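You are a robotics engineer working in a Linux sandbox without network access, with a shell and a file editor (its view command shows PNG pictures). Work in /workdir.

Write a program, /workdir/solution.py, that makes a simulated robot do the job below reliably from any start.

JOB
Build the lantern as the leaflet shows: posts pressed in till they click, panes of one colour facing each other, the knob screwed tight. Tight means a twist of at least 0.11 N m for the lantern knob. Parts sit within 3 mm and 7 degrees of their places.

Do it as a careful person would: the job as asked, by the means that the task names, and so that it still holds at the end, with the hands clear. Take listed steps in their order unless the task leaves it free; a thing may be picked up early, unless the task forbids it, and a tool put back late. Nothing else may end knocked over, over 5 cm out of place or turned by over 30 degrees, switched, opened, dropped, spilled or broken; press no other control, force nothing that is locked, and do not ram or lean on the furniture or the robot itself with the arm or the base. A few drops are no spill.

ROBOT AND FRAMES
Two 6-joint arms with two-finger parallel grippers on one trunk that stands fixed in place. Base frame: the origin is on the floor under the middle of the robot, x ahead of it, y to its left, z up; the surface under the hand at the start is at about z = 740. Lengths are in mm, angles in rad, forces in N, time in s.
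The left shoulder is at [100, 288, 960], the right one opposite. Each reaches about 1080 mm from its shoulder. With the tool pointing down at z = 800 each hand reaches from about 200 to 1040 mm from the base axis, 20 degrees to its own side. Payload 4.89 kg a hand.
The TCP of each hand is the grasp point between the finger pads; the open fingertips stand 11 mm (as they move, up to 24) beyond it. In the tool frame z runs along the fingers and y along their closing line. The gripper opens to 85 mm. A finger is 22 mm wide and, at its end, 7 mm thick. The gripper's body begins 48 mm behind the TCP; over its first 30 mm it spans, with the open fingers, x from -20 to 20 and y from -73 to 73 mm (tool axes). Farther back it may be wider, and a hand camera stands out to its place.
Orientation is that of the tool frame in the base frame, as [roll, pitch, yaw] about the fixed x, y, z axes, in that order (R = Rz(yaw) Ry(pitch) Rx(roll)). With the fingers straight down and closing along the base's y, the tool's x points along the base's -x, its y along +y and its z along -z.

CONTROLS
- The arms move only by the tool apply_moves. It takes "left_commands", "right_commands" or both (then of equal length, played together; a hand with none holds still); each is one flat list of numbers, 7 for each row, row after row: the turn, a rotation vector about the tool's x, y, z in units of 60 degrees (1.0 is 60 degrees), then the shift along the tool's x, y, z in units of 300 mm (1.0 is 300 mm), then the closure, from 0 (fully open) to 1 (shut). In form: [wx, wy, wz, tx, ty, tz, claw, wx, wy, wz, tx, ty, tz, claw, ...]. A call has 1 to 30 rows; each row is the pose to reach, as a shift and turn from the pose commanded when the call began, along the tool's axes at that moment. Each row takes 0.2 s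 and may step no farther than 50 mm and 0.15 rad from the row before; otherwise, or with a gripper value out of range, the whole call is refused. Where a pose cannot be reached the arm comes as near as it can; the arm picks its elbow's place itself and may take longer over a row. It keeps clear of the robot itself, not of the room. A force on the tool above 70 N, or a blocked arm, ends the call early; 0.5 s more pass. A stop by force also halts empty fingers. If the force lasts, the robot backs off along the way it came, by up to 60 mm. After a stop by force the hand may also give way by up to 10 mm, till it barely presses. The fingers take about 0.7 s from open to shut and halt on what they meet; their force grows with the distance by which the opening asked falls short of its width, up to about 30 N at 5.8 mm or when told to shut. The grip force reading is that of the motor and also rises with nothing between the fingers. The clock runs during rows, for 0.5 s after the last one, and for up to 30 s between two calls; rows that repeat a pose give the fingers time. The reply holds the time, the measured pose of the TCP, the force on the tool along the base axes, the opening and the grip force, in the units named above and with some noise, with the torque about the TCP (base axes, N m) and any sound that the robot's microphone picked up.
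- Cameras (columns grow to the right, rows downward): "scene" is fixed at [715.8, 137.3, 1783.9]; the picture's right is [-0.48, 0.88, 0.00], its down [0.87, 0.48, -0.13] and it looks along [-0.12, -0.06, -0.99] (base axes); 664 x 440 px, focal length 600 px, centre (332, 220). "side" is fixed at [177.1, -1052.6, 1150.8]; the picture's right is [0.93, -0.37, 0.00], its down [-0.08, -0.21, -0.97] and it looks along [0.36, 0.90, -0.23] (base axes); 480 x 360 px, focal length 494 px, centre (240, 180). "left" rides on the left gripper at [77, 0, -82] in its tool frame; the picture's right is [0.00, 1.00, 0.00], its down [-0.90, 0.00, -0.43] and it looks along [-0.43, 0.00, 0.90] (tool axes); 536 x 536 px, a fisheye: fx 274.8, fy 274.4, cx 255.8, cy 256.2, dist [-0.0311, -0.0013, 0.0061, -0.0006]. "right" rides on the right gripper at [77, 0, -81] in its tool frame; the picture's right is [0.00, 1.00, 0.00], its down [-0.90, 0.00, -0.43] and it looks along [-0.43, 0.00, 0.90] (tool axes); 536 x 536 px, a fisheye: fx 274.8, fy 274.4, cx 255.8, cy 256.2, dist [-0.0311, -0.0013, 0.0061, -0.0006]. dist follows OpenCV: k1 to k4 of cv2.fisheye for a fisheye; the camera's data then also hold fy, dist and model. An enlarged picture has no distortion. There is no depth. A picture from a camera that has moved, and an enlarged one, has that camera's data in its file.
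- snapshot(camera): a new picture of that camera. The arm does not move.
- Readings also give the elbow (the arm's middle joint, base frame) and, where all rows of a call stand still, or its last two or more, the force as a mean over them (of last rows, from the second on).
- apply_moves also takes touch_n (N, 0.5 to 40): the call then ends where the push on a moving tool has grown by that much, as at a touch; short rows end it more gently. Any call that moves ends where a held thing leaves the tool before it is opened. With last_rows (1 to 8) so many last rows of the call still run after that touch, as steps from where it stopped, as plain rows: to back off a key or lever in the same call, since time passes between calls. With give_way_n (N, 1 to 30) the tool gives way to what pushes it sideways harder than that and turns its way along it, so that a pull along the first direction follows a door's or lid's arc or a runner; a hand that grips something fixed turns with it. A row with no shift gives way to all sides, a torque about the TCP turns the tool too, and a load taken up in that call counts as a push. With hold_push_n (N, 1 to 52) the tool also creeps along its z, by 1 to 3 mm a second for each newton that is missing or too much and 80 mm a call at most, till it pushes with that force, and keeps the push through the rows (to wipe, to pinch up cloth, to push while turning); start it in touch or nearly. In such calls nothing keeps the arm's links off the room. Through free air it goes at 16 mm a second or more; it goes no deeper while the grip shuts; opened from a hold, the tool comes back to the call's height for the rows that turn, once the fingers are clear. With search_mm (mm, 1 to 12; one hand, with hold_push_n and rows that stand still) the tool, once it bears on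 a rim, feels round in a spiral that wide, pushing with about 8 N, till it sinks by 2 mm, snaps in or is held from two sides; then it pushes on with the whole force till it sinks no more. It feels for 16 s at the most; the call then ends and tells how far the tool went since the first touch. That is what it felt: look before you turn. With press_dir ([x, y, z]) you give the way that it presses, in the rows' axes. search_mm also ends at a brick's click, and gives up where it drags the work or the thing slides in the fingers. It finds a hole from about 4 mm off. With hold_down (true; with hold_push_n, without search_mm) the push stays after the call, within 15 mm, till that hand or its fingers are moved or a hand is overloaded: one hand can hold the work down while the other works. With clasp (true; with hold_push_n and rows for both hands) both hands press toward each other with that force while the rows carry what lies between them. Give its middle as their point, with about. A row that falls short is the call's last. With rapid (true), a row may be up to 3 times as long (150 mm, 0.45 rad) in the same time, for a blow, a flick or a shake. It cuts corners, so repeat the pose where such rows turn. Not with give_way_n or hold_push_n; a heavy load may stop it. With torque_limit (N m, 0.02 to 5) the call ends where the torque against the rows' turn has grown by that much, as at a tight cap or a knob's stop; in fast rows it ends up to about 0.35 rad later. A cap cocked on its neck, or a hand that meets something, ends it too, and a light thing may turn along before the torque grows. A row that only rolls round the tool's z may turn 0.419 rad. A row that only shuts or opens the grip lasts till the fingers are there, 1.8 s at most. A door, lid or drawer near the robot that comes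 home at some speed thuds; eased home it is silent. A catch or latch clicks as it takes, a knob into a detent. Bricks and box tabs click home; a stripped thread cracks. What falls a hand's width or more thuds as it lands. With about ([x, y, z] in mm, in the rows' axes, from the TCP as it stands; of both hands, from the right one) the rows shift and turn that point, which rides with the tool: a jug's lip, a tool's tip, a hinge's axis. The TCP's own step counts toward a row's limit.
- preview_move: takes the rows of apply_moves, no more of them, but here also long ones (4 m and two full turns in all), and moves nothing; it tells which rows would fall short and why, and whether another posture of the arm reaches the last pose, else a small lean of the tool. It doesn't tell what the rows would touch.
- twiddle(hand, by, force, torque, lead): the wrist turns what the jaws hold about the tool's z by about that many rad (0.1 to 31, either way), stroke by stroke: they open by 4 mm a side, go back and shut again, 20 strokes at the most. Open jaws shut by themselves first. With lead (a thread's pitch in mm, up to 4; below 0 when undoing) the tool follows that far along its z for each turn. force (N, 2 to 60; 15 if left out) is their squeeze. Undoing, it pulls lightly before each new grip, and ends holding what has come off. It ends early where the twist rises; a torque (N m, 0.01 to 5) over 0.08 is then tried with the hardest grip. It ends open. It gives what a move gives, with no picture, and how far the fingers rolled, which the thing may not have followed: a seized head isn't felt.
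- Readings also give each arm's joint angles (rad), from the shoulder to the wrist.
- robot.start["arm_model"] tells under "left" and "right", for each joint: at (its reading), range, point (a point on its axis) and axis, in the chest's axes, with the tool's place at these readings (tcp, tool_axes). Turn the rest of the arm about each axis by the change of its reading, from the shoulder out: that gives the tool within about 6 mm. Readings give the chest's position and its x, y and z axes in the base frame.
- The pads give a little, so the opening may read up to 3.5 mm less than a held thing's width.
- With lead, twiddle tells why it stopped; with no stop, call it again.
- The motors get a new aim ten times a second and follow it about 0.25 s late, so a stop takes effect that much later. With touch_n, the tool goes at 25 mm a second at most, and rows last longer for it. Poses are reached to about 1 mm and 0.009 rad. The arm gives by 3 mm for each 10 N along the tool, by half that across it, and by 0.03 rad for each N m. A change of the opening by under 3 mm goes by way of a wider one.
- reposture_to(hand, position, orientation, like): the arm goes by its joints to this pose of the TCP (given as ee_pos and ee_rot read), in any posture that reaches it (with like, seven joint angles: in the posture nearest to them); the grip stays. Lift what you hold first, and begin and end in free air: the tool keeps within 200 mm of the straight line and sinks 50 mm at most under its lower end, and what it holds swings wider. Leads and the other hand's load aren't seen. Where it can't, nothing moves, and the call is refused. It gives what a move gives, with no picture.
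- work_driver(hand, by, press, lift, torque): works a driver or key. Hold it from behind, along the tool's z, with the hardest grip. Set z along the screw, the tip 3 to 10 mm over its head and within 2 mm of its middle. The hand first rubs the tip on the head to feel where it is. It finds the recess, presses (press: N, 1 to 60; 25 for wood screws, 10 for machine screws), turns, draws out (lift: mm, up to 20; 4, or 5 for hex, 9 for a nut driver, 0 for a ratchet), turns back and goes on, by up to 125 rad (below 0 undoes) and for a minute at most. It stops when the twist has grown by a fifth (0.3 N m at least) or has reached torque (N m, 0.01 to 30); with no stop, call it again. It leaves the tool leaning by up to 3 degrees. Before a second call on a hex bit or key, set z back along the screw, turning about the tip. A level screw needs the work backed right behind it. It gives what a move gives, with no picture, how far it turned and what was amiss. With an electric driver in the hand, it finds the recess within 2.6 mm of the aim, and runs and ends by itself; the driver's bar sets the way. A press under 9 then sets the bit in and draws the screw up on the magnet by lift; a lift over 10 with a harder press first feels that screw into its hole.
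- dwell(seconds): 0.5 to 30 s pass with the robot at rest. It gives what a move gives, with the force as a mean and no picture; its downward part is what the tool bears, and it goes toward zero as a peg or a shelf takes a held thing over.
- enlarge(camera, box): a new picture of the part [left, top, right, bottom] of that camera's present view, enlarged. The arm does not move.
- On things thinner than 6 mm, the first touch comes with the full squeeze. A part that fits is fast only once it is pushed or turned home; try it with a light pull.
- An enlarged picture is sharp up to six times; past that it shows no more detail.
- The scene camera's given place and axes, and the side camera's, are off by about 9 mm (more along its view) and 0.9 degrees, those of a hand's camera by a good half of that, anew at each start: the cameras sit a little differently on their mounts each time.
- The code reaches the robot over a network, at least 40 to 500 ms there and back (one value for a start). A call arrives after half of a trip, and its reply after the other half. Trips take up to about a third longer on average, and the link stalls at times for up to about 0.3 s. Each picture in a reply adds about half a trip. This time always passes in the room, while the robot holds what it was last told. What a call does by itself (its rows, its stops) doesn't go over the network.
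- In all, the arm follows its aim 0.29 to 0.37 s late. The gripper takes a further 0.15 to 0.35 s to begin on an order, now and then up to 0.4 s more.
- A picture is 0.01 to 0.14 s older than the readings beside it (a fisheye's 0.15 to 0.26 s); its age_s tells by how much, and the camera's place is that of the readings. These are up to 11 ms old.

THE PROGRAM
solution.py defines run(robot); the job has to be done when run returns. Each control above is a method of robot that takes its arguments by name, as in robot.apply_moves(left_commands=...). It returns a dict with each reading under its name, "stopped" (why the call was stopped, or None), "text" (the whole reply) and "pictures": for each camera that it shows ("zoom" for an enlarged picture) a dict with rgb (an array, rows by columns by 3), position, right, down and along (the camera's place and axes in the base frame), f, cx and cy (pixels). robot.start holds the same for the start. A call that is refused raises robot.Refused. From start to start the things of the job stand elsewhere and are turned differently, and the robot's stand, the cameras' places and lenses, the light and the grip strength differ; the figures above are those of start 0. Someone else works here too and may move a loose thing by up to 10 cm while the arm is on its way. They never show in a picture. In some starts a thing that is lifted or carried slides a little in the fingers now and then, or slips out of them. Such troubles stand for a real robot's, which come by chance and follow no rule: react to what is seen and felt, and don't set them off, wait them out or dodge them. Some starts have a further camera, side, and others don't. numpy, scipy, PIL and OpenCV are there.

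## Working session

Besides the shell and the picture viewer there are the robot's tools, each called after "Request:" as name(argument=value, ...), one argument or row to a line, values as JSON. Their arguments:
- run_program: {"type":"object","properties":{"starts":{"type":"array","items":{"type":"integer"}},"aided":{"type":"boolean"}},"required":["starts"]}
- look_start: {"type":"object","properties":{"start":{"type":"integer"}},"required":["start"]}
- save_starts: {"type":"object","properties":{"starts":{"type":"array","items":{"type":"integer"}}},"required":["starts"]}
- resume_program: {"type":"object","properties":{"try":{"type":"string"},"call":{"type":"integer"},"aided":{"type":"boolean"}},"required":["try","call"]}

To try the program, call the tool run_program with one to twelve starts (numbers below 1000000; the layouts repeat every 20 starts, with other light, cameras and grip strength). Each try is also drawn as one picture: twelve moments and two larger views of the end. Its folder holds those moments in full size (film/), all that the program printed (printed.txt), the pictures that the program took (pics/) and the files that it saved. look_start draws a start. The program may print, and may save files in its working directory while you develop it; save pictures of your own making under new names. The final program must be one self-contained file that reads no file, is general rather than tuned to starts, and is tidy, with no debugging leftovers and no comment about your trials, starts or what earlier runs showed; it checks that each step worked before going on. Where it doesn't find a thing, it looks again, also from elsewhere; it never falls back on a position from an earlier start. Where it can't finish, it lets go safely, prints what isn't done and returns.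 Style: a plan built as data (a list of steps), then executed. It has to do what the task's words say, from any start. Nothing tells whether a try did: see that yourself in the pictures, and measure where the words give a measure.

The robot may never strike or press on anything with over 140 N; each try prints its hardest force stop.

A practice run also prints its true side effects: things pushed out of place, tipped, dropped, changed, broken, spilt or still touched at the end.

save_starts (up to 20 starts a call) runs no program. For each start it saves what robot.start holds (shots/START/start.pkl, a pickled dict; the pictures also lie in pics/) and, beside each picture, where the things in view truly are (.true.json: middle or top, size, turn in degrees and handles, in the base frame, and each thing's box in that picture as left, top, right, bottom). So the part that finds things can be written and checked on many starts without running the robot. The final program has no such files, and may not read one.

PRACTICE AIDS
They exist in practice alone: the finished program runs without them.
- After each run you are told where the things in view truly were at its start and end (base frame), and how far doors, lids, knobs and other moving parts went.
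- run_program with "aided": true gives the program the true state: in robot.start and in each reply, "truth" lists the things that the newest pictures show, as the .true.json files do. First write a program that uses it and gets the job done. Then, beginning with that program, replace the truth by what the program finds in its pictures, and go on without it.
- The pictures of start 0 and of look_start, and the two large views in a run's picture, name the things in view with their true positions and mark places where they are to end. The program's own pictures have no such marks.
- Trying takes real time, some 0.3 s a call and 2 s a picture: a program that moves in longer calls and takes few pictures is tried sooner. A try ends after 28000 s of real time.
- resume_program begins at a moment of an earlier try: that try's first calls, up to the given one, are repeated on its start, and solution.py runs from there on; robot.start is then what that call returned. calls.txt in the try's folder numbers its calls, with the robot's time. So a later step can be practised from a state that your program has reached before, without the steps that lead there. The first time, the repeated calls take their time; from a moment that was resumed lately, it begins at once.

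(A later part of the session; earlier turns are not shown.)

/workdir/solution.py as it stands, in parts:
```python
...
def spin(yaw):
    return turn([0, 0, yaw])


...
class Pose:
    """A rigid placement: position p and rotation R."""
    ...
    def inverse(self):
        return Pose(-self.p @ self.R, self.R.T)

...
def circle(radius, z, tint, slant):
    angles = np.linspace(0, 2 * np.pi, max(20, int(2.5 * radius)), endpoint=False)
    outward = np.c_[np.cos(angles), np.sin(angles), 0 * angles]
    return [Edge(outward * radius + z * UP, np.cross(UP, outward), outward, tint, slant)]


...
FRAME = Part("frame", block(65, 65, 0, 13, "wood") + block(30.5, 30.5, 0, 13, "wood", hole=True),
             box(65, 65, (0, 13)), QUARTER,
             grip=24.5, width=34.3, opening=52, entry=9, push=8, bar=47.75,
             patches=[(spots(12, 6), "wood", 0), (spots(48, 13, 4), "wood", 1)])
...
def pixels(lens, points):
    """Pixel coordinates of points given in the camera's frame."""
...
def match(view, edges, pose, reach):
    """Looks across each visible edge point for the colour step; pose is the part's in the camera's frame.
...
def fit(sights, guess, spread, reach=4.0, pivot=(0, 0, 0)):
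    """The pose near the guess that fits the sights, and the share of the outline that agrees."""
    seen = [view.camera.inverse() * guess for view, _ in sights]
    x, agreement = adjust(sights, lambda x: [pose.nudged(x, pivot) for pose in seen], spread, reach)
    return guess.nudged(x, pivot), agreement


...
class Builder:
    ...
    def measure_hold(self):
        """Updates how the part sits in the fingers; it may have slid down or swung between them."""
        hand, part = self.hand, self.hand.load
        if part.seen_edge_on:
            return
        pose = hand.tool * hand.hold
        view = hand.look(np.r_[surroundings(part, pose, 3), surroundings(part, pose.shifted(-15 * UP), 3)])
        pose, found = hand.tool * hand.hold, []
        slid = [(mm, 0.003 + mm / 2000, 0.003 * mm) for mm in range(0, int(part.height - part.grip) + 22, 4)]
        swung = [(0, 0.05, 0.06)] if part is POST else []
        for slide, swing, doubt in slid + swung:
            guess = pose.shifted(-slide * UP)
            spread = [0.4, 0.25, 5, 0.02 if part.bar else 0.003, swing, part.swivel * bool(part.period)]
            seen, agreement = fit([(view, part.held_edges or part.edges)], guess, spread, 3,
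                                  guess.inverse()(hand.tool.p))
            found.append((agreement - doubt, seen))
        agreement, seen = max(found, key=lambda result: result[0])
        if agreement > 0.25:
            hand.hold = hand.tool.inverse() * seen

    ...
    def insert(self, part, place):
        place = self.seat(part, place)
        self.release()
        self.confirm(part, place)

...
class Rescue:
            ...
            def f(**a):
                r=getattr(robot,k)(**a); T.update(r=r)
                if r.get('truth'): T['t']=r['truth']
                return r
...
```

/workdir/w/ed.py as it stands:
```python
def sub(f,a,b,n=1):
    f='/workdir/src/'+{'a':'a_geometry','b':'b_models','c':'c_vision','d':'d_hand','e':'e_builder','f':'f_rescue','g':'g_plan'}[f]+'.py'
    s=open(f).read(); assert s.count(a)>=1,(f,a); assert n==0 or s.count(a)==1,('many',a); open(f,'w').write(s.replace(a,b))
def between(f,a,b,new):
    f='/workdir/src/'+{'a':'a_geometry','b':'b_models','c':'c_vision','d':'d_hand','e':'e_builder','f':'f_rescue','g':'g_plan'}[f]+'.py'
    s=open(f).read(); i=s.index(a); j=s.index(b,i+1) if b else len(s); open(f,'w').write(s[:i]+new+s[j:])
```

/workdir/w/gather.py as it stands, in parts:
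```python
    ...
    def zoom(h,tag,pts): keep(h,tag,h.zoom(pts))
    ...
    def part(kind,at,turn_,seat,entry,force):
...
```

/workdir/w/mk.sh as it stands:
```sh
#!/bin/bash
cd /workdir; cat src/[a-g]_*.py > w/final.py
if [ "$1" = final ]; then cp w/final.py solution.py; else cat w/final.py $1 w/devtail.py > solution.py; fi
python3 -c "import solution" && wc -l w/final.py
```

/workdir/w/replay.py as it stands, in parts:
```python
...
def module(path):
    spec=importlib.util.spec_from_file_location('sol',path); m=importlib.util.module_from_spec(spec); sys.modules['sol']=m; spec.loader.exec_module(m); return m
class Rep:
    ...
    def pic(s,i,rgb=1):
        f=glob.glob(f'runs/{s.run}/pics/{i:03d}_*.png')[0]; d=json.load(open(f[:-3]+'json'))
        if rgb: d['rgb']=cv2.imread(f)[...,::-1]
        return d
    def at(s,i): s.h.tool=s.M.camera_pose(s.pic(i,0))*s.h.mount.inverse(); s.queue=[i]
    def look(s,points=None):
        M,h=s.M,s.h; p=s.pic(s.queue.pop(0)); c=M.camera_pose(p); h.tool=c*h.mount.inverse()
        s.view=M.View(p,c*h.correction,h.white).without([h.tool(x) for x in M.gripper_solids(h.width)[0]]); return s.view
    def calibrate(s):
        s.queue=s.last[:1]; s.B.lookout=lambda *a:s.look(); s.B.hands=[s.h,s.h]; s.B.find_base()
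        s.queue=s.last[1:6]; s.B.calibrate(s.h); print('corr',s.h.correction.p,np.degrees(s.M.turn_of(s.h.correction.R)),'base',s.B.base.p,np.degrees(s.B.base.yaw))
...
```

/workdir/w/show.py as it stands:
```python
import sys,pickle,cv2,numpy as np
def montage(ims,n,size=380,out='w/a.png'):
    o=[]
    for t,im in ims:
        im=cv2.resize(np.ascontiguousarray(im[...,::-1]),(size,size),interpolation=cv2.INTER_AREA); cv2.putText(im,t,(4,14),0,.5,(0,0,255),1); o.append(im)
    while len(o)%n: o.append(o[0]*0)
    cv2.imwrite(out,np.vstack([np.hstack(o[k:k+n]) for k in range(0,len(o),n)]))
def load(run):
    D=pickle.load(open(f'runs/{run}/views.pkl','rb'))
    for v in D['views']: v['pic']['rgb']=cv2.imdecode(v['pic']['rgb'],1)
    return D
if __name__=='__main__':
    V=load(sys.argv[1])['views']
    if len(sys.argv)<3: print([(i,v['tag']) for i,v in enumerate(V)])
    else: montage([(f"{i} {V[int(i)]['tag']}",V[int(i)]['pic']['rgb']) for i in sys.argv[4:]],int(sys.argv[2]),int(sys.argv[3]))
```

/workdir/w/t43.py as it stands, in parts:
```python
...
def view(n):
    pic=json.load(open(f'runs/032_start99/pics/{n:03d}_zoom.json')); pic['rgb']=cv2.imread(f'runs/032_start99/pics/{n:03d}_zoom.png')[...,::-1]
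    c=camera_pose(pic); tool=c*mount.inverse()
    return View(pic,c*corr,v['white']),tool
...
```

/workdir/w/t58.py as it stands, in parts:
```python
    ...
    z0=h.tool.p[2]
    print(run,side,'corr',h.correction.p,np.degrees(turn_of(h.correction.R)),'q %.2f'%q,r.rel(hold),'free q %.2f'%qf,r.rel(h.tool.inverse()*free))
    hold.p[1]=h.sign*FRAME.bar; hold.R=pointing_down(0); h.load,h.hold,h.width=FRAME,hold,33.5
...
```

Request:
resume_program(
  try="041_start122",
  call=272,
  aided=true,
)

```text
start 122: the program ran to its end; ended at 550 s after 33 calls; force stops 0; side effects: lantern frame is still touched; picture: runs/044_start122/film.png
truly, at the start (base frame, mm): lantern base middle [668.0, 35.0, 755.0], turned -81.0 degrees; candle dish middle [804.0, 66.0, 748.0], turned 45.0 degrees; beeswax candle middle [515.0, 170.0, 769.0], turned 65.0 degrees; orange pane middle [610.0, 309.0, 794.0], turned -74.0 degrees; orange pane middle [699.0, 335.0, 794.0], turned -74.0 degrees; green pane middle [654.0, 322.0, 794.0], turned -74.0 degrees; green pane middle [743.0, 348.0, 794.0], turned -74.0 degrees; lantern frame middle [752.0, -195.0, 746.0], turned -116.0 degrees; lantern hood middle [537.0, -122.0, 769.0], turned 86.0 degrees; lantern post middle [664.0, 163.0, 806.0], turned -96.0 degrees; lantern post middle [710.0, 159.0, 806.0], turned -96.0 degrees; lantern post middle [756.0, 154.0, 806.0], turned -96.0 degrees; lantern post middle [801.0, 149.0, 806.0], turned -96.0 degrees; lantern knob middle [557.0, 33.0, 754.0], turned -3.0 degrees; pane holder middle [677.0, 329.0, 752.0], turned 16.0 degrees; post holder middle [733.0, 156.0, 748.0], turned -6.0 degrees
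truly, at the end (base frame, mm): lantern base middle [668.0, 36.0, 755.0], turned -81.0 degrees; candle dish middle [667.0, 36.0, 774.0], turned 13.0 degrees; beeswax candle middle [666.0, 36.0, 799.0], turned 77.0 degrees; orange pane middle [715.0, 44.0, 815.0], turned -81.0 degrees; orange pane middle [620.0, 28.0, 815.0], turned -81.0 degrees; green pane middle [676.0, -11.0, 815.0], turned 9.0 degrees; green pane middle [660.0, 83.0, 815.0], turned 9.0 degrees; lantern frame middle [668.0, 36.0, 892.0], turned -81.0 degrees; lantern hood middle [537.0, -122.0, 769.0], turned 86.0 degrees; lantern post middle [723.0, -4.0, 816.0], turned -81.0 degrees; lantern post middle [707.0, 91.0, 816.0], turned -81.0 degrees; lantern post middle [628.0, -19.0, 816.0], turned -81.0 degrees; lantern post middle [612.0, 76.0, 816.0], turned -80.0 degrees; lantern knob middle [484.0, 30.0, 754.0], turned -3.0 degrees; post holder middle [733.0, 156.0, 748.0], turned -6.0 degrees; pane holder middle [677.0, 329.0, 752.0], turned 16.0 degrees
before tool [ 773.5 -150.5  764.4] [ -0.3   0.2 -26.6] w 52.1 F None None hold None frame [ 773.5 -150.5  764.4] [ -41.4 -175. ] TRUE [([752.0, -195.0, 746.0], 0, [740.0, 753.0])]
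closed tool [ 773.  -150.7  764.5] [ -0.1  -0.1 -26.6] w 34.0 F None None hold [0.03 -47.75 24.7 r[0. 0. 0.]] frame [ 751.61 -193.43  739.91] [-0.1 -0.1] TRUE [([752.0, -194.0, 747.0], 0, [740.0, 753.0])]
measured tool [ 772.68 -150.61  764.46] [ -0.1  -0.1 -26.6] w 34.0 F None None hold [0.37 -47.20 23.3 r[-1.7  0.2  0. ]] frame [ 751.28 -192.71  741.24] [ 1.7 -0.3] TRUE [([752.0, -194.0, 747.0], 0, [740.0, 753.0])]
lifted tool [ 772.59 -150.55  784.04] [ -0.   -0.1 -26.6] w 34.0 F None None hold [0.46 -47.37 22.8 r[-2.4  0.3  0. ]] frame [ 751.02 -192.73  761.21] [ 2.4 -0.3] TRUE [([752.0, -194.0, 766.0], 0, [759.0, 773.0])]
lined up tool [658.42  83.26 945.36] [-2.3 -0.7  9.1] w 34.0 F None None hold [0.46 -47.50 22.1 r[-3.3  0.3 -0. ]] frame [665.76  35.44 925.25] [ 0.9 -0.1] TRUE [([667.0, 35.0, 929.0], 2, [920.0, 939.0])]
   meas tool [658.8   84.18 890.67] [-3.1 -0.9  9.4] w 34.0 F None None hold [0.52 -47.40 22.5 r[-3.2  0.6 -0.1]] frame [666.43  36.2  870.86] [-0.  0.] TRUE [([668.0, 36.0, 875.0], 3, [866.0, 885.0])]
   meas tool [659.    84.42 890.66] [-3.2 -0.9  9.3] w 34.0 F None None hold [0.65 -47.38 22.6 r[-3.1  0.8  0. ]] frame [666.49  36.42 870.78] [-0.1  0.1] TRUE [([668.0, 36.0, 875.0], 3, [866.0, 885.0])]
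False
after tool [659.   84.7 907.2] [-3.1 -0.8  9.5] w 34.0 F None None hold [0.65 -47.38 22.6 r[-3.1  0.8  0. ]] frame [666.56  36.73 887.29] [-0.1  0.2] TRUE [([668.0, 36.0, 892.0], 2, [883.0, 901.0])]
```

```bash
cd /workdir && cp keep/final_041.py solution.py && ls runs/044_start122/pics | grep png | tr '\n' ' ' && cat > w/t60.py <<'EOF'
import sys; sys.path.insert(0,'w')
from replay import *
M=module('keep/final_041.py'); from sol import *
def draw(view,edges,pose,reach=1.5):
    im=view.lens['rgb'].copy(); im[view.clear==0]=im[view.clear==0]//2+np.array([0,0,90],np.uint8); im=cv2.resize(im,None,fx=2,fy=2)
    c=view.camera.inverse()*pose; m=match(view,edges,c,reach)
    for p,s,n,k in zip(*m):
        u=pixels(view.lens,c(p)); cv2.circle(im,tuple((u*2+.5).astype(int)),1,(0,255,0),-1)
        if k>.2: cv2.circle(im,tuple((s*2+.5).astype(int)),1,(255,0,0),-1)
    return im
r=Rep(M,'041_start122',122); r.calibrate(); h=r.h; B=r.B
ims=[]
r.run='044_start122'
fs=sorted(int(f.split('/')[-1][:3]) for f in glob.glob('runs/044_start122/pics/*zoom.png'))
h.width=34; r.at(fs[0]); v=r.look(); pose=Pose([751.6,-193.43,740],spin(np.radians(-26.5)))
pose,q=fit([(v,FRAME.edges)],pose,[1,1,0,0,0,.01],2.5); print(pose.p,q)
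ims.append(('table',draw(v,FRAME.edges,pose)))
for e in FRAME.edges:
    c=v.camera.inverse()*pose; p,s,n,k=match(v,[e],c,2)
    if len(p): print(e.points.mean(0),e.outward[0],len(p),'miss',(((s-pixels(v.lens,c(p)))*n).sum(1)).round(1)[::2],'k',k.mean().round(2))
montage(ims,1,1000)
EOF
python3 w/t60.py
```

```text
312_zoom.png 313_right.png 315_right.png 316_zoom.png 317_zoom.png 318_right.png 320_zoom.png 321_right.png 324_zoom.png 325_zoom.png 327_zoom.png 328_zoom.png 329_right.png 334_zoom.png 335_zoom.png 336_right.png 340_zoom.png 341_zoom.png 342_right.png 347_right.png corr [-0.54  3.63 -9.8 ] [-0.47 -0.33 -0.06] base [668.16  36.09 740.  ] 8.924033034316714
[ 751.17 -193.42  740.  ] 0.6411809318022328
[ 0. 65. 13.] [0. 1. 0.] 20 miss [ 0.  -0.1  0.  -0.  -0.1 -0.1 -0.  -0.1 -0.1 -0.1] k 1.0
[-65.   0.  13.] [-1.  0.  0.] 22 miss [ 0.3  0.3  0.3  0.2 -1.3  0.1  0.1  0.  -0.  -0.1 -1.3] k 1.0
[ -0. -65.  13.] [-0. -1.  0.] 27 miss [-0.  -0.1 -0.2 -0.3 -0.3 -0.4 -0.4 -0.4 -0.5 -0.7 -0.7 -0.7 -0.7 -0.9] k 1.0
[ 0.  30.5 13. ] [-0. -1.  0.] 3 miss [ 0.8 -0.5] k 0.67
[-30.5   0.   13. ] [ 1. -0.  0.] 14 miss [0.3 0.3 0.4 0.4 0.4 0.6 1.6] k 0.94
[ -0.  -30.5   0. ] [0. 1. 0.] 14 miss [-0.6 -0.7 -0.7 -0.6 -0.6 -0.6 -0.4] k 0.93
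```

View /workdir/w/a.png

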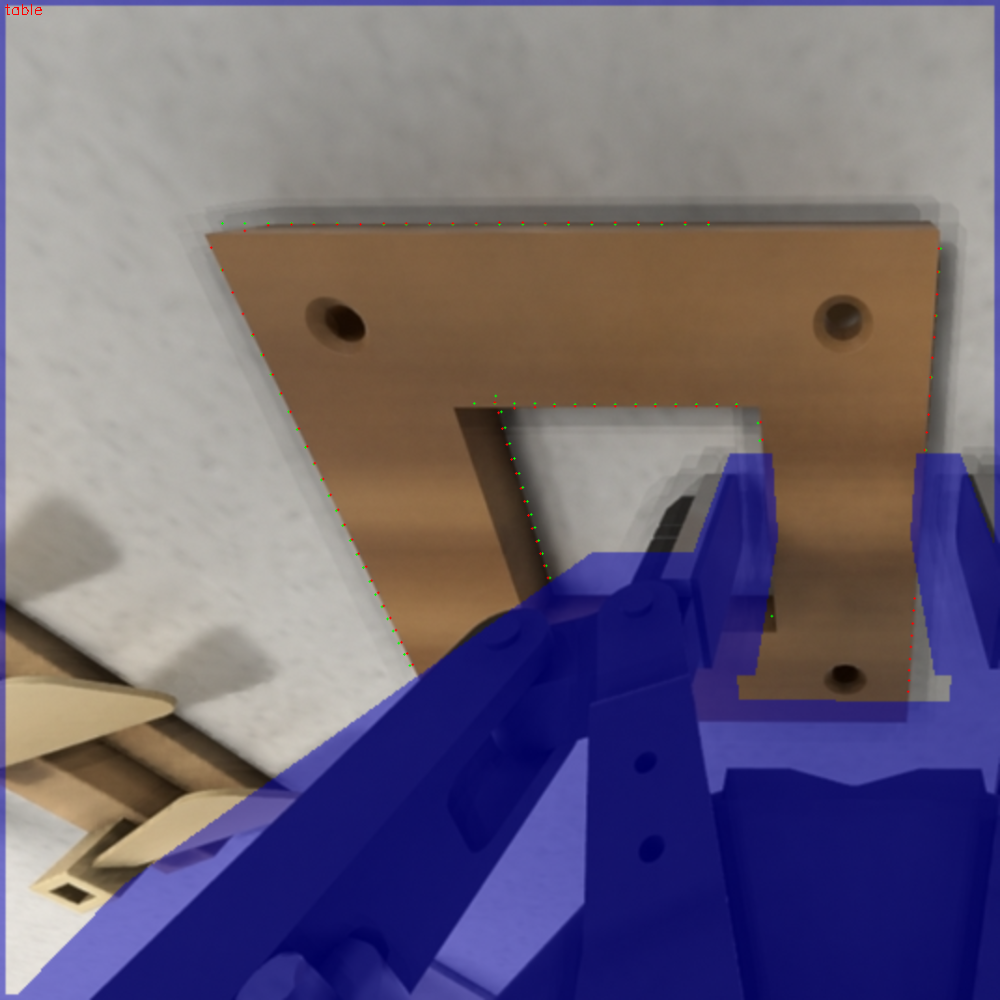

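```bash
cd /workdir && for f in runs/*/log.txt; do sed -n '/^lay the frame/,/^set the hood/p' $f | grep -E "^  hold.*true|lowered False" | sed "s|^|$(echo $f | cut -d/ -f2) |"; done | cut -c1-150 | awk '{print}' > w/o1.txt; wc -l w/o1.txt; grep -v " t0)" w/o1.txt | head -60; echo; grep " t0)" w/o1.txt | awk '{print $1,$5,$6,$7,$8,$9,$10,$11,$12,$13,$14}' | tail -50
```

```text
30 w/o1.txt
019_start44   hold v87 q0.67 [-0.40 -47.81 30.8 r[-0.4 -0.  -0.2]] true(+0.5 +0.1 -0.9 y-0.3 t1)
040_start116   hold v126 q0.64 [1.44 -47.26 24.0 r[-0.9  0.4  0.2]] true(+1.9 +0.6 -2.4 y-0.4 t2)

016_start40 [1.68 -48.53 29.0 r[-0.7 0.4 0.1]] true(+1.9 +1.1 +0.2 y+0.6
016_start41 [0.21 -48.36 24.5 r[ 0.2 0.1 -0.2]] true(-1.4 +0.6 +0.2
016_start43 [1.09 48.13 24.6 r[-0.5 -0.1 -0.1]] true(+0.3 +0.3 +0.3 y+0.3
016_start45 [0.12 -48.08 24.7 r[0.1 0.2 0.1]] true(+0.5 -0.4 +0.5 y-0.3
016_start47 [0.32 48.38 24.4 r[-0. 0.3 -0.1]] true(+0.6 -0.6 +1.0 y-0.2
016_start52 [1.04 -48.18 25.0 r[-0.2 0.2 -0.1]] true(+0.4 -0.0 +0.1 y-0.1
016_start58 [-0.42 -48.81 23.8 r[-0.1 -0. -0.1]] true(+0.2 +1.0 +0.4 y+0.3
019_start42 [-1.20 -46.97 24.9 r[-0.5 -0. -0. ]] true(-0.5 -1.1 -0.1
019_start46 [-1.21 -48.61 25.4 r[ 0.4 -0.3 -0.4]] true(+0.4 +0.7 +0.3
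019_start48 [1.23 -47.91 25.2 r[-0. 0.3 0.2]] true(+1.5 -0.3 +0.7 y+0.0
019_start49 [-0.54 -47.99 25.3 r[-0.2 0. 0.2]] true(+0.9 -0.5 +0.4 y-0.2
019_start50 [0.59 -47.64 25.6 r[-0. 0.4 0. ]] true(+1.1 +0.5 +0.2
019_start51 [-1.40 -48.74 26.7 r[1.8 0.1 0.1]] true(+0.1 +0.4 +1.9 y-0.1
019_start53 [-0.26 -48.41 25.5 r[0.9 0. 0.2]] true(-1.3 +0.3 +1.0 y-0.0
019_start54 [0.20 -48.15 25.0 r[-0.6 -0.1 0. ]] true(+1.8 -0.3 +0.1
019_start55 [-0.35 -48.50 25.9 r[ 1.4 -0. 0.2]] true(+1.3 +0.4 +1.4
019_start56 [0.33 -49.44 25.6 r[ 0.7 -0.7 0.1]] true(+0.6 +0.7 +0.7
019_start59 [-1.75 -48.31 25.1 r[ 0. -0.1 0. ]] true(+0.7 -0.2
039_start107 [1.52 48.13 25.2 r[ 0.4 0. -0.1]] true(+1.4 -0.6 +0.4
039_start111 [-0.37 -47.59 26.1 r[-0.1 0.1 0.1]] true(+0.7 +0.1 +0.8 y-0.3
039_start112 [0.56 -47.45 25.5 r[-0.5 -0.1 -0. ]] true(+1.2 -0.9 +0.3
039_start114 [-0.63 -47.67 24.8 r[0.2 0.1 0. ]] true(+0.1 -0.7 -0.0
039_start115 [1.05 -47.25 25.3 r[-0.4 0.2 0.1]] true(-0.6 -1.0 +0.6 y+0.2
039_start115 [0.58 -47.19 25.5 r[-0.2 0.4 0.2]] true(-1.8 -0.9 +0.4 y+0.3
039_start116 [0.14 -47.31 24.4 r[-0.5 0.1 0.3]] true(+1.3 +0.6 +0.3 y-0.2
040_start107 [1.09 48.21 24.9 r[ 0.5 0.1 -0. ]] true(+1.3 -0.0
040_start111 [0.08 -47.74 25.4 r[-0.2 -0.1 0.1]] true(+1.5 -0.1 +0.8 y+0.2
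040_start116 [1.22 -47.44 23.2 r[-1.7 0.3 0.2]] true(+1.6 +0.4 -1.2 y+0.5
```

```bash
cd /workdir && python3 - <<'EOF'
import sys; sys.path.insert(0,'w')
from ed import *
sub('e',"spread = [0.4, 0.25, 5, 0.02 if part.bar else 0.003, swing, part.swivel * bool(part.period)]","spread = [0.4, 0.25, 5, 0, swing, part.swivel * bool(part.period)]  # the flat pads allow no roll")
EOF
w/mk.sh final && cp solution.py w/cand.py && cp keep/final_041.py solution.py && sed -i "s|keep/final_041.py|w/cand.py|; s|free q %.2f'%qf,r.rel(h.tool.inverse()\*free))|')|" w/t58.py && sed -i "s|I\[3:6\]|I[3:8]|" w/t58.py
(python3 w/t58.py 041_start12{0,1,2,3,5} 035_start1{08,09,10,11,12,13} > w/o1.txt 2>&1 &  python3 w/t58.py 041_start12{6,7,8,9} 041_start13{0,1} 035_start11{4,5,6,7,9} > w/o2.txt 2>&1; wait); cat w/o1.txt w/o2.txt | sed 's/corr .* q 0/q 0/'
```

```text
1596 w/final.py
041_start120 right q 0.51 [0.37 -49.14 24.8 r[-0.5 -0.1  0.2]] 
    313 rise 183.9 tool tilt 0.2 hold [0.92 -49.11 31.8 r[0.  0.  0.2]] proud 50.4 tilt 0.2
041_start121 right q 0.53 [0.17 -48.28 24.0 r[-0.1  0.3  0.4]] 
    314 rise 184.5 tool tilt 0.3 hold [-0.29 -47.36 25.5 r[-0.   0.1 -0.1]] proud 56.8 tilt 0.3
041_start122 right q 0.66 [0.31 -48.16 24.5 r[-0.3 -0.1  0. ]] 
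    317 rise 185.0 tool tilt 0.3 hold [0.28 -47.21 25.1 r[-0.   0.2 -0.1]] proud 58.3 tilt 0.2
    323 rise 126.3 tool tilt 1.7 hold [0.41 -47.15 25.2 r[ 0.   0.5 -0.1]] proud 0.7 tilt 1.6
    328 rise 126.0 tool tilt 1.7 hold [0.56 -47.02 25.8 r[ 0.   0.7 -0. ]] proud -0.3 tilt 1.6
    335 rise 190.5 tool tilt 3.7 hold [0.56 -47.02 25.8 r[ 0.   0.7 -0. ]] proud 65.9 tilt 3.6
041_start123 left q 0.73 [1.09 47.33 24.5 r[0.2 0.1 0.1]] 
    334 rise 185.1 tool tilt 0.0 hold [0.82 48.24 24.9 r[0.  0.1 0.1]] proud 58.6 tilt 0.1
041_start125 right q 0.65 [0.68 -47.59 25.3 r[0.1 0.1 0.4]] 
    324 rise 186.5 tool tilt 0.2 hold [0.36 -48.04 25.9 r[-0.   0.1  0.2]] proud 59.9 tilt 0.3
035_start108 right q 0.59 [-0.71 -47.84 24.8 r[-0.1 -0.4 -0.6]] 
    319 rise 184.5 tool tilt 0.1 hold [-0.69 -48.84 25.4 r[-0.  -0.   0.4]] proud 57.8 tilt 0.1
035_start109 right q 0.72 [0.79 -49.07 24.6 r[ 0.1 -0.1  0.1]] 
    308 rise 185.5 tool tilt 0.3 hold [0.26 -48.04 25.1 r[-0.   0.1  0.3]] proud 58.8 tilt 0.3
035_start110 right q 0.75 [0.27 -49.14 24.7 r[ 0.2 -0.2  0.3]] 
    297 rise 185.0 tool tilt 0.1 hold [-0.14 -48.68 25.2 r[-0.  -0.1  0. ]] proud 58.7 tilt 0.1
035_start111 right q 0.75 [-0.36 -46.98 24.6 r[-0.   0.  -0.1]] 
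    315 rise 186.5 tool tilt 0.2 hold [-0.71 -47.45 25.1 r[0.  0.3 0. ]] proud 60.2 tilt 0.3
035_start112 right q 0.60 [0.71 -47.50 24.5 r[ 0.1 -0.   0. ]] 
    312 rise 184.6 tool tilt 0.2 hold [0.39 -47.51 25.5 r[-0.  -0.3 -0.1]] proud 57.8 tilt 0.4
035_start113 right q 0.69 [0.60 -46.06 25.3 r[-0.1 -0.1 -0. ]] 
    316 rise 185.3 tool tilt 0.2 hold [0.29 -47.45 26.0 r[0.  0.  0.3]] proud 58.4 tilt 0.2
041_start126 right q 0.69 [-0.05 -47.43 24.0 r[-0.1 -0.2  0.1]] 
    321 rise 182.5 tool tilt 0.3 hold [-1.02 -47.42 24.1 r[-0.  -0.1 -0. ]] proud 56.3 tilt 0.4
    327 rise 126.0 tool tilt 1.0 hold [-1.11 -47.56 24.3 r[-0.  -0.2  0.1]] proud 0.5 tilt 1.0
    333 rise 125.9 tool tilt 1.0 hold [-1.22 -47.53 24.4 r[-0.  -0.4  0.1]] proud 0.3 tilt 1.1
    339 rise 186.4 tool tilt 2.0 hold [-1.20 -47.33 24.5 r[-0.  -0.4  0.1]] proud 61.5 tilt 2.0
041_start127 left q 0.64 [0.24 48.43 24.7 r[0.1 0.1 0.1]] 
    319 rise 184.3 tool tilt 0.2 hold [0.91 48.29 25.4 r[0.  0.1 0.1]] proud 57.4 tilt 0.2
041_start128 right q 0.69 [0.16 -47.90 23.6 r[ 0.  -0.2 -0.1]] 
    313 rise 184.2 tool tilt 0.2 hold [-0.09 -47.46 24.5 r[0.  0.  0.1]] proud 57.2 tilt 0.2
    319 rise 130.8 tool tilt 0.1 hold [-0.21 -47.46 24.3 r[-0.   0.2  0.2]] proud 4.1 tilt 0.2
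041_start129 right q 0.68 [0.10 -48.10 24.3 r[ 0.2  0.  -0.2]] 
    316 rise 183.8 tool tilt 0.2 hold [0.07 -47.71 25.1 r[-0.   0.3  0.1]] proud 57.2 tilt 0.2
041_start130 right q 0.67 [0.37 -48.33 24.8 r[0.1 0.1 0.4]] 
    331 rise 184.6 tool tilt 0.2 hold [-0.25 -48.32 25.4 r[ 0.  -0.  -0.1]] proud 58.2 tilt 0.2
041_start131 right q 0.75 [-0.84 -49.30 24.3 r[ 0.2 -0.1  0.4]] 
    325 rise 185.8 tool tilt 0.1 hold [-0.64 -46.98 24.5 r[-0.   0.1  0.2]] proud 59.7 tilt 0.2
    331 rise 126.2 tool tilt 1.1 hold [-1.09 -46.95 24.6 r[-0.   0.2  0.1]] proud 1.1 tilt 1.1
    336 rise 125.9 tool tilt 1.3 hold [-1.14 -46.82 25.3 r[-0.   0.2  0.1]] proud 0.3 tilt 1.4
    343 rise 188.5 tool tilt 2.6 hold [-1.14 -46.81 24.4 r[-0.   0.2  0.1]] proud 64.9 tilt 2.6
035_start114 right q 0.70 [-0.38 -47.39 23.7 r[ 0.2 -0.1 -0.1]] 
    304 rise 184.7 tool tilt 0.1 hold [-0.72 -48.03 24.2 r[-0.   0.1  0.1]] proud 58.3 tilt 0.3
035_start115 right q 0.64 [-0.14 -48.60 24.3 r[ 0.2 -0.2  0.1]] 
    299 rise 187.5 tool tilt 0.1 hold [-0.21 -47.46 25.0 r[0.  0.1 0.2]] proud 60.9 tilt 0.2
035_start116 right q 0.65 [-0.13 -49.07 24.7 r[ 0.2 -0.2  0.5]] 
    303 rise 184.7 tool tilt 0.1 hold [-1.19 -47.95 25.8 r[ 0.  -0.2  0.1]] proud 57.6 tilt 0.2
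    309 rise 130.7 tool tilt 1.0 hold [-1.49 -47.89 25.7 r[ 0.  -0.2  0.1]] proud 4.5 tilt 0.9
035_start117 right q 0.74 [0.93 -49.45 24.9 r[0.2 0.1 0.2]] 
    337 rise 185.1 tool tilt 0.1 hold [0.93 -48.90 25.3 r[ 0.   0.2 -0. ]] proud 58.8 tilt 0.1
035_start119 right q 0.71 [-0.28 -47.14 23.7 r[ 0.1 -0.3  0.6]] 
    319 rise 183.2 tool tilt 0.1 hold [-1.56 -47.38 24.9 r[ 0.  -0.1 -0. ]] proud 56.1 tilt 0.1
    325 rise 126.3 tool tilt 2.2 hold [-1.67 -47.15 24.9 r[0.  0.2 0.1]] proud 1.1 tilt 2.2
    330 rise 126.3 tool tilt 2.2 hold [-1.90 -47.06 25.4 r[-0.   0.3  0.1]] proud 0.6 tilt 2.2
    337 rise 189.4 tool tilt 3.3 hold [-1.90 -47.06 25.4 r[-0.   0.3  0.1]] proud 64.5 tilt 3.2
```

```bash
cd /workdir && python3 - <<'EOF'
import sys; sys.path.insert(0,'w')
from replay import *
M=module('w/cand.py')
ims=[]
for s,lo,hi in ((122,70,112),(125,50,90),(129,50,90)):
    r=Rep(M,f'041_start{s}',s)
    print(s,[(i,*np.round(r.pic(i,0)['position']).astype(int).tolist()) for i in r.last if lo<i<hi])
EOF
```

```text
122 [(72, 480, 33, 855), (77, 407, 29, 904), (86, 746, 18, 953), (91, 745, 16, 849), (96, 592, 24, 930), (104, 589, 23, 976), (107, 443, 195, 996), (111, 443, 196, 859)]
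125 [(52, 372, 317, 1154), (55, 323, 122, 1151), (58, 499, -98, 1150), (62, 499, -99, 966), (65, 313, 152, 954), (77, 313, 150, 952), (79, 355, 190, 952), (85, 359, 190, 849)]
129 [(53, 411, 320, 1150), (55, 603, 218, 1152), (59, 601, 12, 1151), (61, 642, 80, 967), (64, 634, 171, 952), (70, 634, 170, 850), (77, 635, 172, 954), (81, 652, 311, 953), (86, 650, 309, 848)]
```

```bash
cd /workdir && cat > w/t61.py <<'EOF'
import sys,glob,cv2; sys.path.insert(0,'w')
from show import montage
L=[]
for s,I in ((122,(107,111,'n1','n2')),(125,(65,77,79,85)),(129,(64,70,77,81))):
    A=sorted(int(f.split('/')[-1][:3]) for f in glob.glob(f'runs/041_start{s}/pics/*.png'))
    for i in I:
        if isinstance(i,str): i=[a for a in A if a>111][int(i[1])*2-1]
        L.append((f'{s}:{i}',cv2.imread(glob.glob(f'runs/041_start{s}/pics/{i:03d}_*.png')[0])[...,::-1]))
montage(L,4,300)
EOF
python3 w/t61.py
```

```text
(no output)
```

View /workdir/w/a.png

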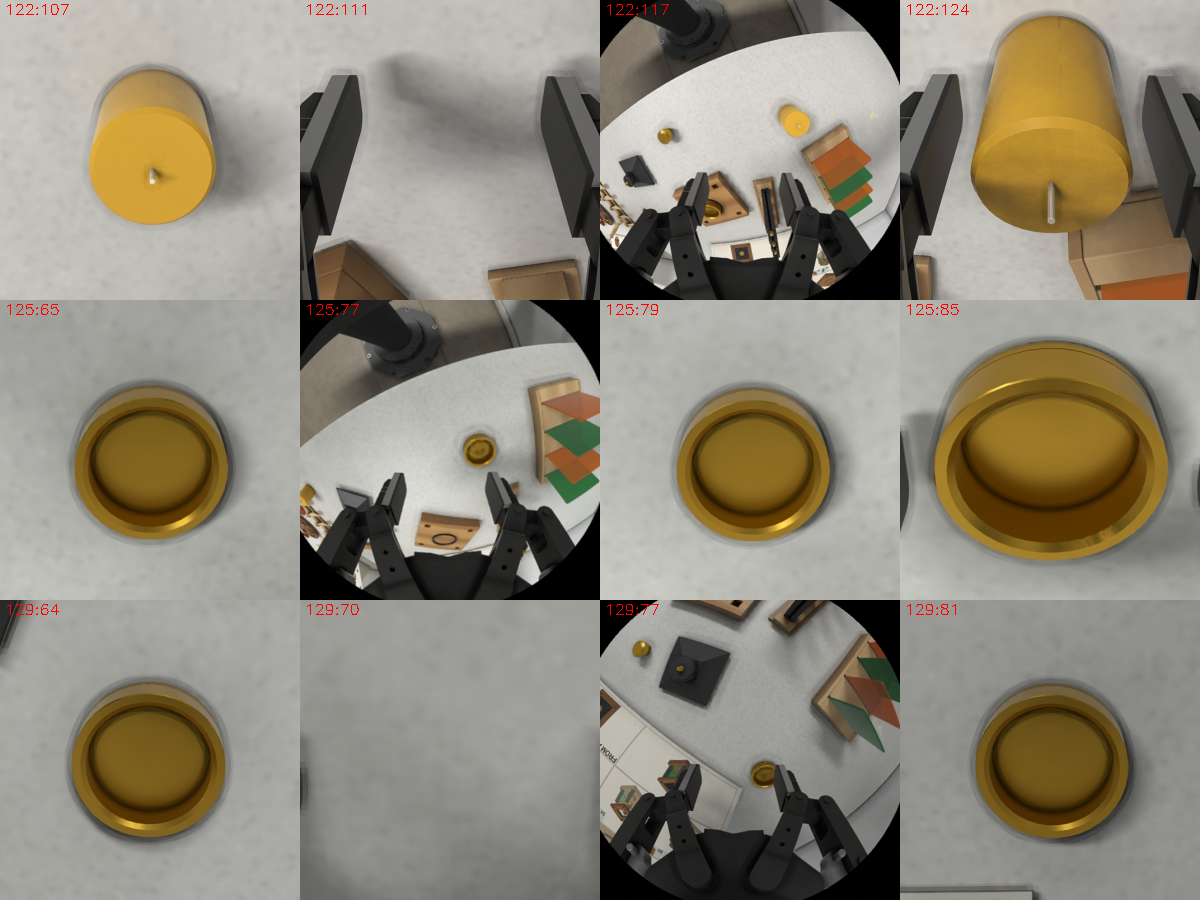

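```bash
cd /workdir && w/mk.sh final && cp solution.py keep/final_045.py && diff keep/final_041.py solution.py; awk 'length>120' solution.py | wc -l
```

```text
1596 w/final.py
1076c1076
<             spread = [0.4, 0.25, 5, 0.02 if part.bar else 0.003, swing, part.swivel * bool(part.period)]
---
>             spread = [0.4, 0.25, 5, 0, swing, part.swivel * bool(part.period)]  # the flat pads allow no roll
0
```

Request:
run_program(
  starts=[122,131],
)

```text
start 122: the program ran to its end; ended at 756 s after 345 calls; force stops 0; side effects: none; picture: runs/045_start122/film.png
truly, at the start (base frame, mm): lantern base middle [668.0, 35.0, 755.0], turned -81.0 degrees; candle dish middle [804.0, 66.0, 748.0], turned 45.0 degrees; beeswax candle middle [515.0, 170.0, 769.0], turned 65.0 degrees; orange pane middle [610.0, 309.0, 794.0], turned -74.0 degrees; orange pane middle [699.0, 335.0, 794.0], turned -74.0 degrees; green pane middle [654.0, 322.0, 794.0], turned -74.0 degrees; green pane middle [743.0, 348.0, 794.0], turned -74.0 degrees; lantern frame middle [752.0, -195.0, 746.0], turned -116.0 degrees; lantern hood middle [537.0, -122.0, 769.0], turned 86.0 degrees; lantern post middle [664.0, 163.0, 806.0], turned -96.0 degrees; lantern post middle [710.0, 159.0, 806.0], turned -96.0 degrees; lantern post middle [756.0, 154.0, 806.0], turned -96.0 degrees; lantern post middle [801.0, 149.0, 806.0], turned -96.0 degrees; lantern knob middle [557.0, 33.0, 754.0], turned -3.0 degrees; pane holder middle [677.0, 329.0, 752.0], turned 16.0 degrees; post holder middle [733.0, 156.0, 748.0], turned -6.0 degrees
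truly, at the end (base frame, mm): lantern base middle [667.0, 36.0, 755.0], turned -81.0 degrees; candle dish middle [667.0, 36.0, 774.0], turned 14.0 degrees; beeswax candle middle [667.0, 36.0, 799.0], turned 94.0 degrees; orange pane middle [714.0, 44.0, 815.0], turned -81.0 degrees; orange pane middle [620.0, 28.0, 815.0], turned -81.0 degrees; green pane middle [675.0, -12.0, 815.0], turned 9.0 degrees; green pane middle [659.0, 83.0, 815.0], turned 9.0 degrees; lantern frame middle [667.0, 35.0, 873.0], turned -81.0 degrees; lantern hood middle [667.0, 35.0, 900.0], turned 98.0 degrees; lantern post middle [722.0, -4.0, 816.0], turned -81.0 degrees; lantern post middle [707.0, 91.0, 816.0], turned -81.0 degrees; lantern post middle [628.0, -20.0, 816.0], turned -81.0 degrees; lantern post middle [612.0, 75.0, 816.0], turned -81.0 degrees; lantern knob middle [667.0, 35.0, 933.0], turned 25.0 degrees; carousel vane middle [538.0, -373.0, 763.0], turned 90.0 degrees; carousel vane middle [586.0, -373.0, 763.0], turned 90.0 degrees
The knob is tight at 0.18 N m.
The lantern is built.

start 131: the program ran to its end; ended at 865 s after 377 calls; force stops 0; side effects: none; picture: runs/045_start131/film.png
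truly, at the start (base frame, mm): lantern base middle [653.0, 43.0, 755.0], turned 1.0 degrees; candle dish middle [534.0, -1.0, 748.0], turned -27.0 degrees; beeswax candle middle [411.0, -257.0, 769.0], turned 57.0 degrees; orange pane middle [606.0, 281.0, 794.0], turned -67.0 degrees; orange pane middle [690.0, 318.0, 794.0], turned -67.0 degrees; green pane middle [648.0, 300.0, 794.0], turned -67.0 degrees; green pane middle [733.0, 336.0, 794.0], turned -67.0 degrees; lantern frame middle [695.0, -189.0, 746.0], turned -175.0 degrees; lantern hood middle [457.0, 138.0, 769.0], turned -36.0 degrees; lantern post middle [563.0, 176.0, 806.0], turned -90.0 degrees; lantern post middle [609.0, 175.0, 806.0], turned -90.0 degrees; lantern post middle [655.0, 175.0, 806.0], turned -90.0 degrees; lantern post middle [701.0, 175.0, 806.0], turned -90.0 degrees; lantern knob middle [397.0, -82.0, 754.0], turned 140.0 degrees; pane holder middle [669.0, 309.0, 752.0], turned 23.0 degrees; post holder middle [632.0, 175.0, 748.0], turned 0.0 degrees
truly, at the end (base frame, mm): lantern base middle [653.0, 43.0, 755.0], turned 1.0 degrees; candle dish middle [652.0, 42.0, 774.0], turned -8.0 degrees; beeswax candle middle [653.0, 42.0, 799.0], turned 37.0 degrees; orange pane middle [701.0, 44.0, 815.0], turned -89.0 degrees; orange pane middle [605.0, 42.0, 815.0], turned -89.0 degrees; green pane middle [653.0, -5.0, 815.0], turned 1.0 degrees; green pane middle [651.0, 90.0, 815.0], turned 1.0 degrees; lantern frame middle [652.0, 43.0, 873.0], turned -179.0 degrees; lantern hood middle [652.0, 43.0, 900.0], turned 0.0 degrees; lantern post middle [701.0, -4.0, 816.0], turned -89.0 degrees; lantern post middle [700.0, 92.0, 816.0], turned -89.0 degrees; lantern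 post middle [605.0, -6.0, 816.0], turned -89.0 degrees; lantern post middle [604.0, 90.0, 816.0], turned -89.0 degrees; lantern knob middle [652.0, 43.0, 933.0], turned 160.0 degrees; carousel vane middle [488.0, -373.0, 763.0], turned 90.0 degrees; carousel vane middle [536.0, -373.0, 763.0], turned 90.0 degrees
The knob is tight at 0.23 N m.
The lantern is built.
```

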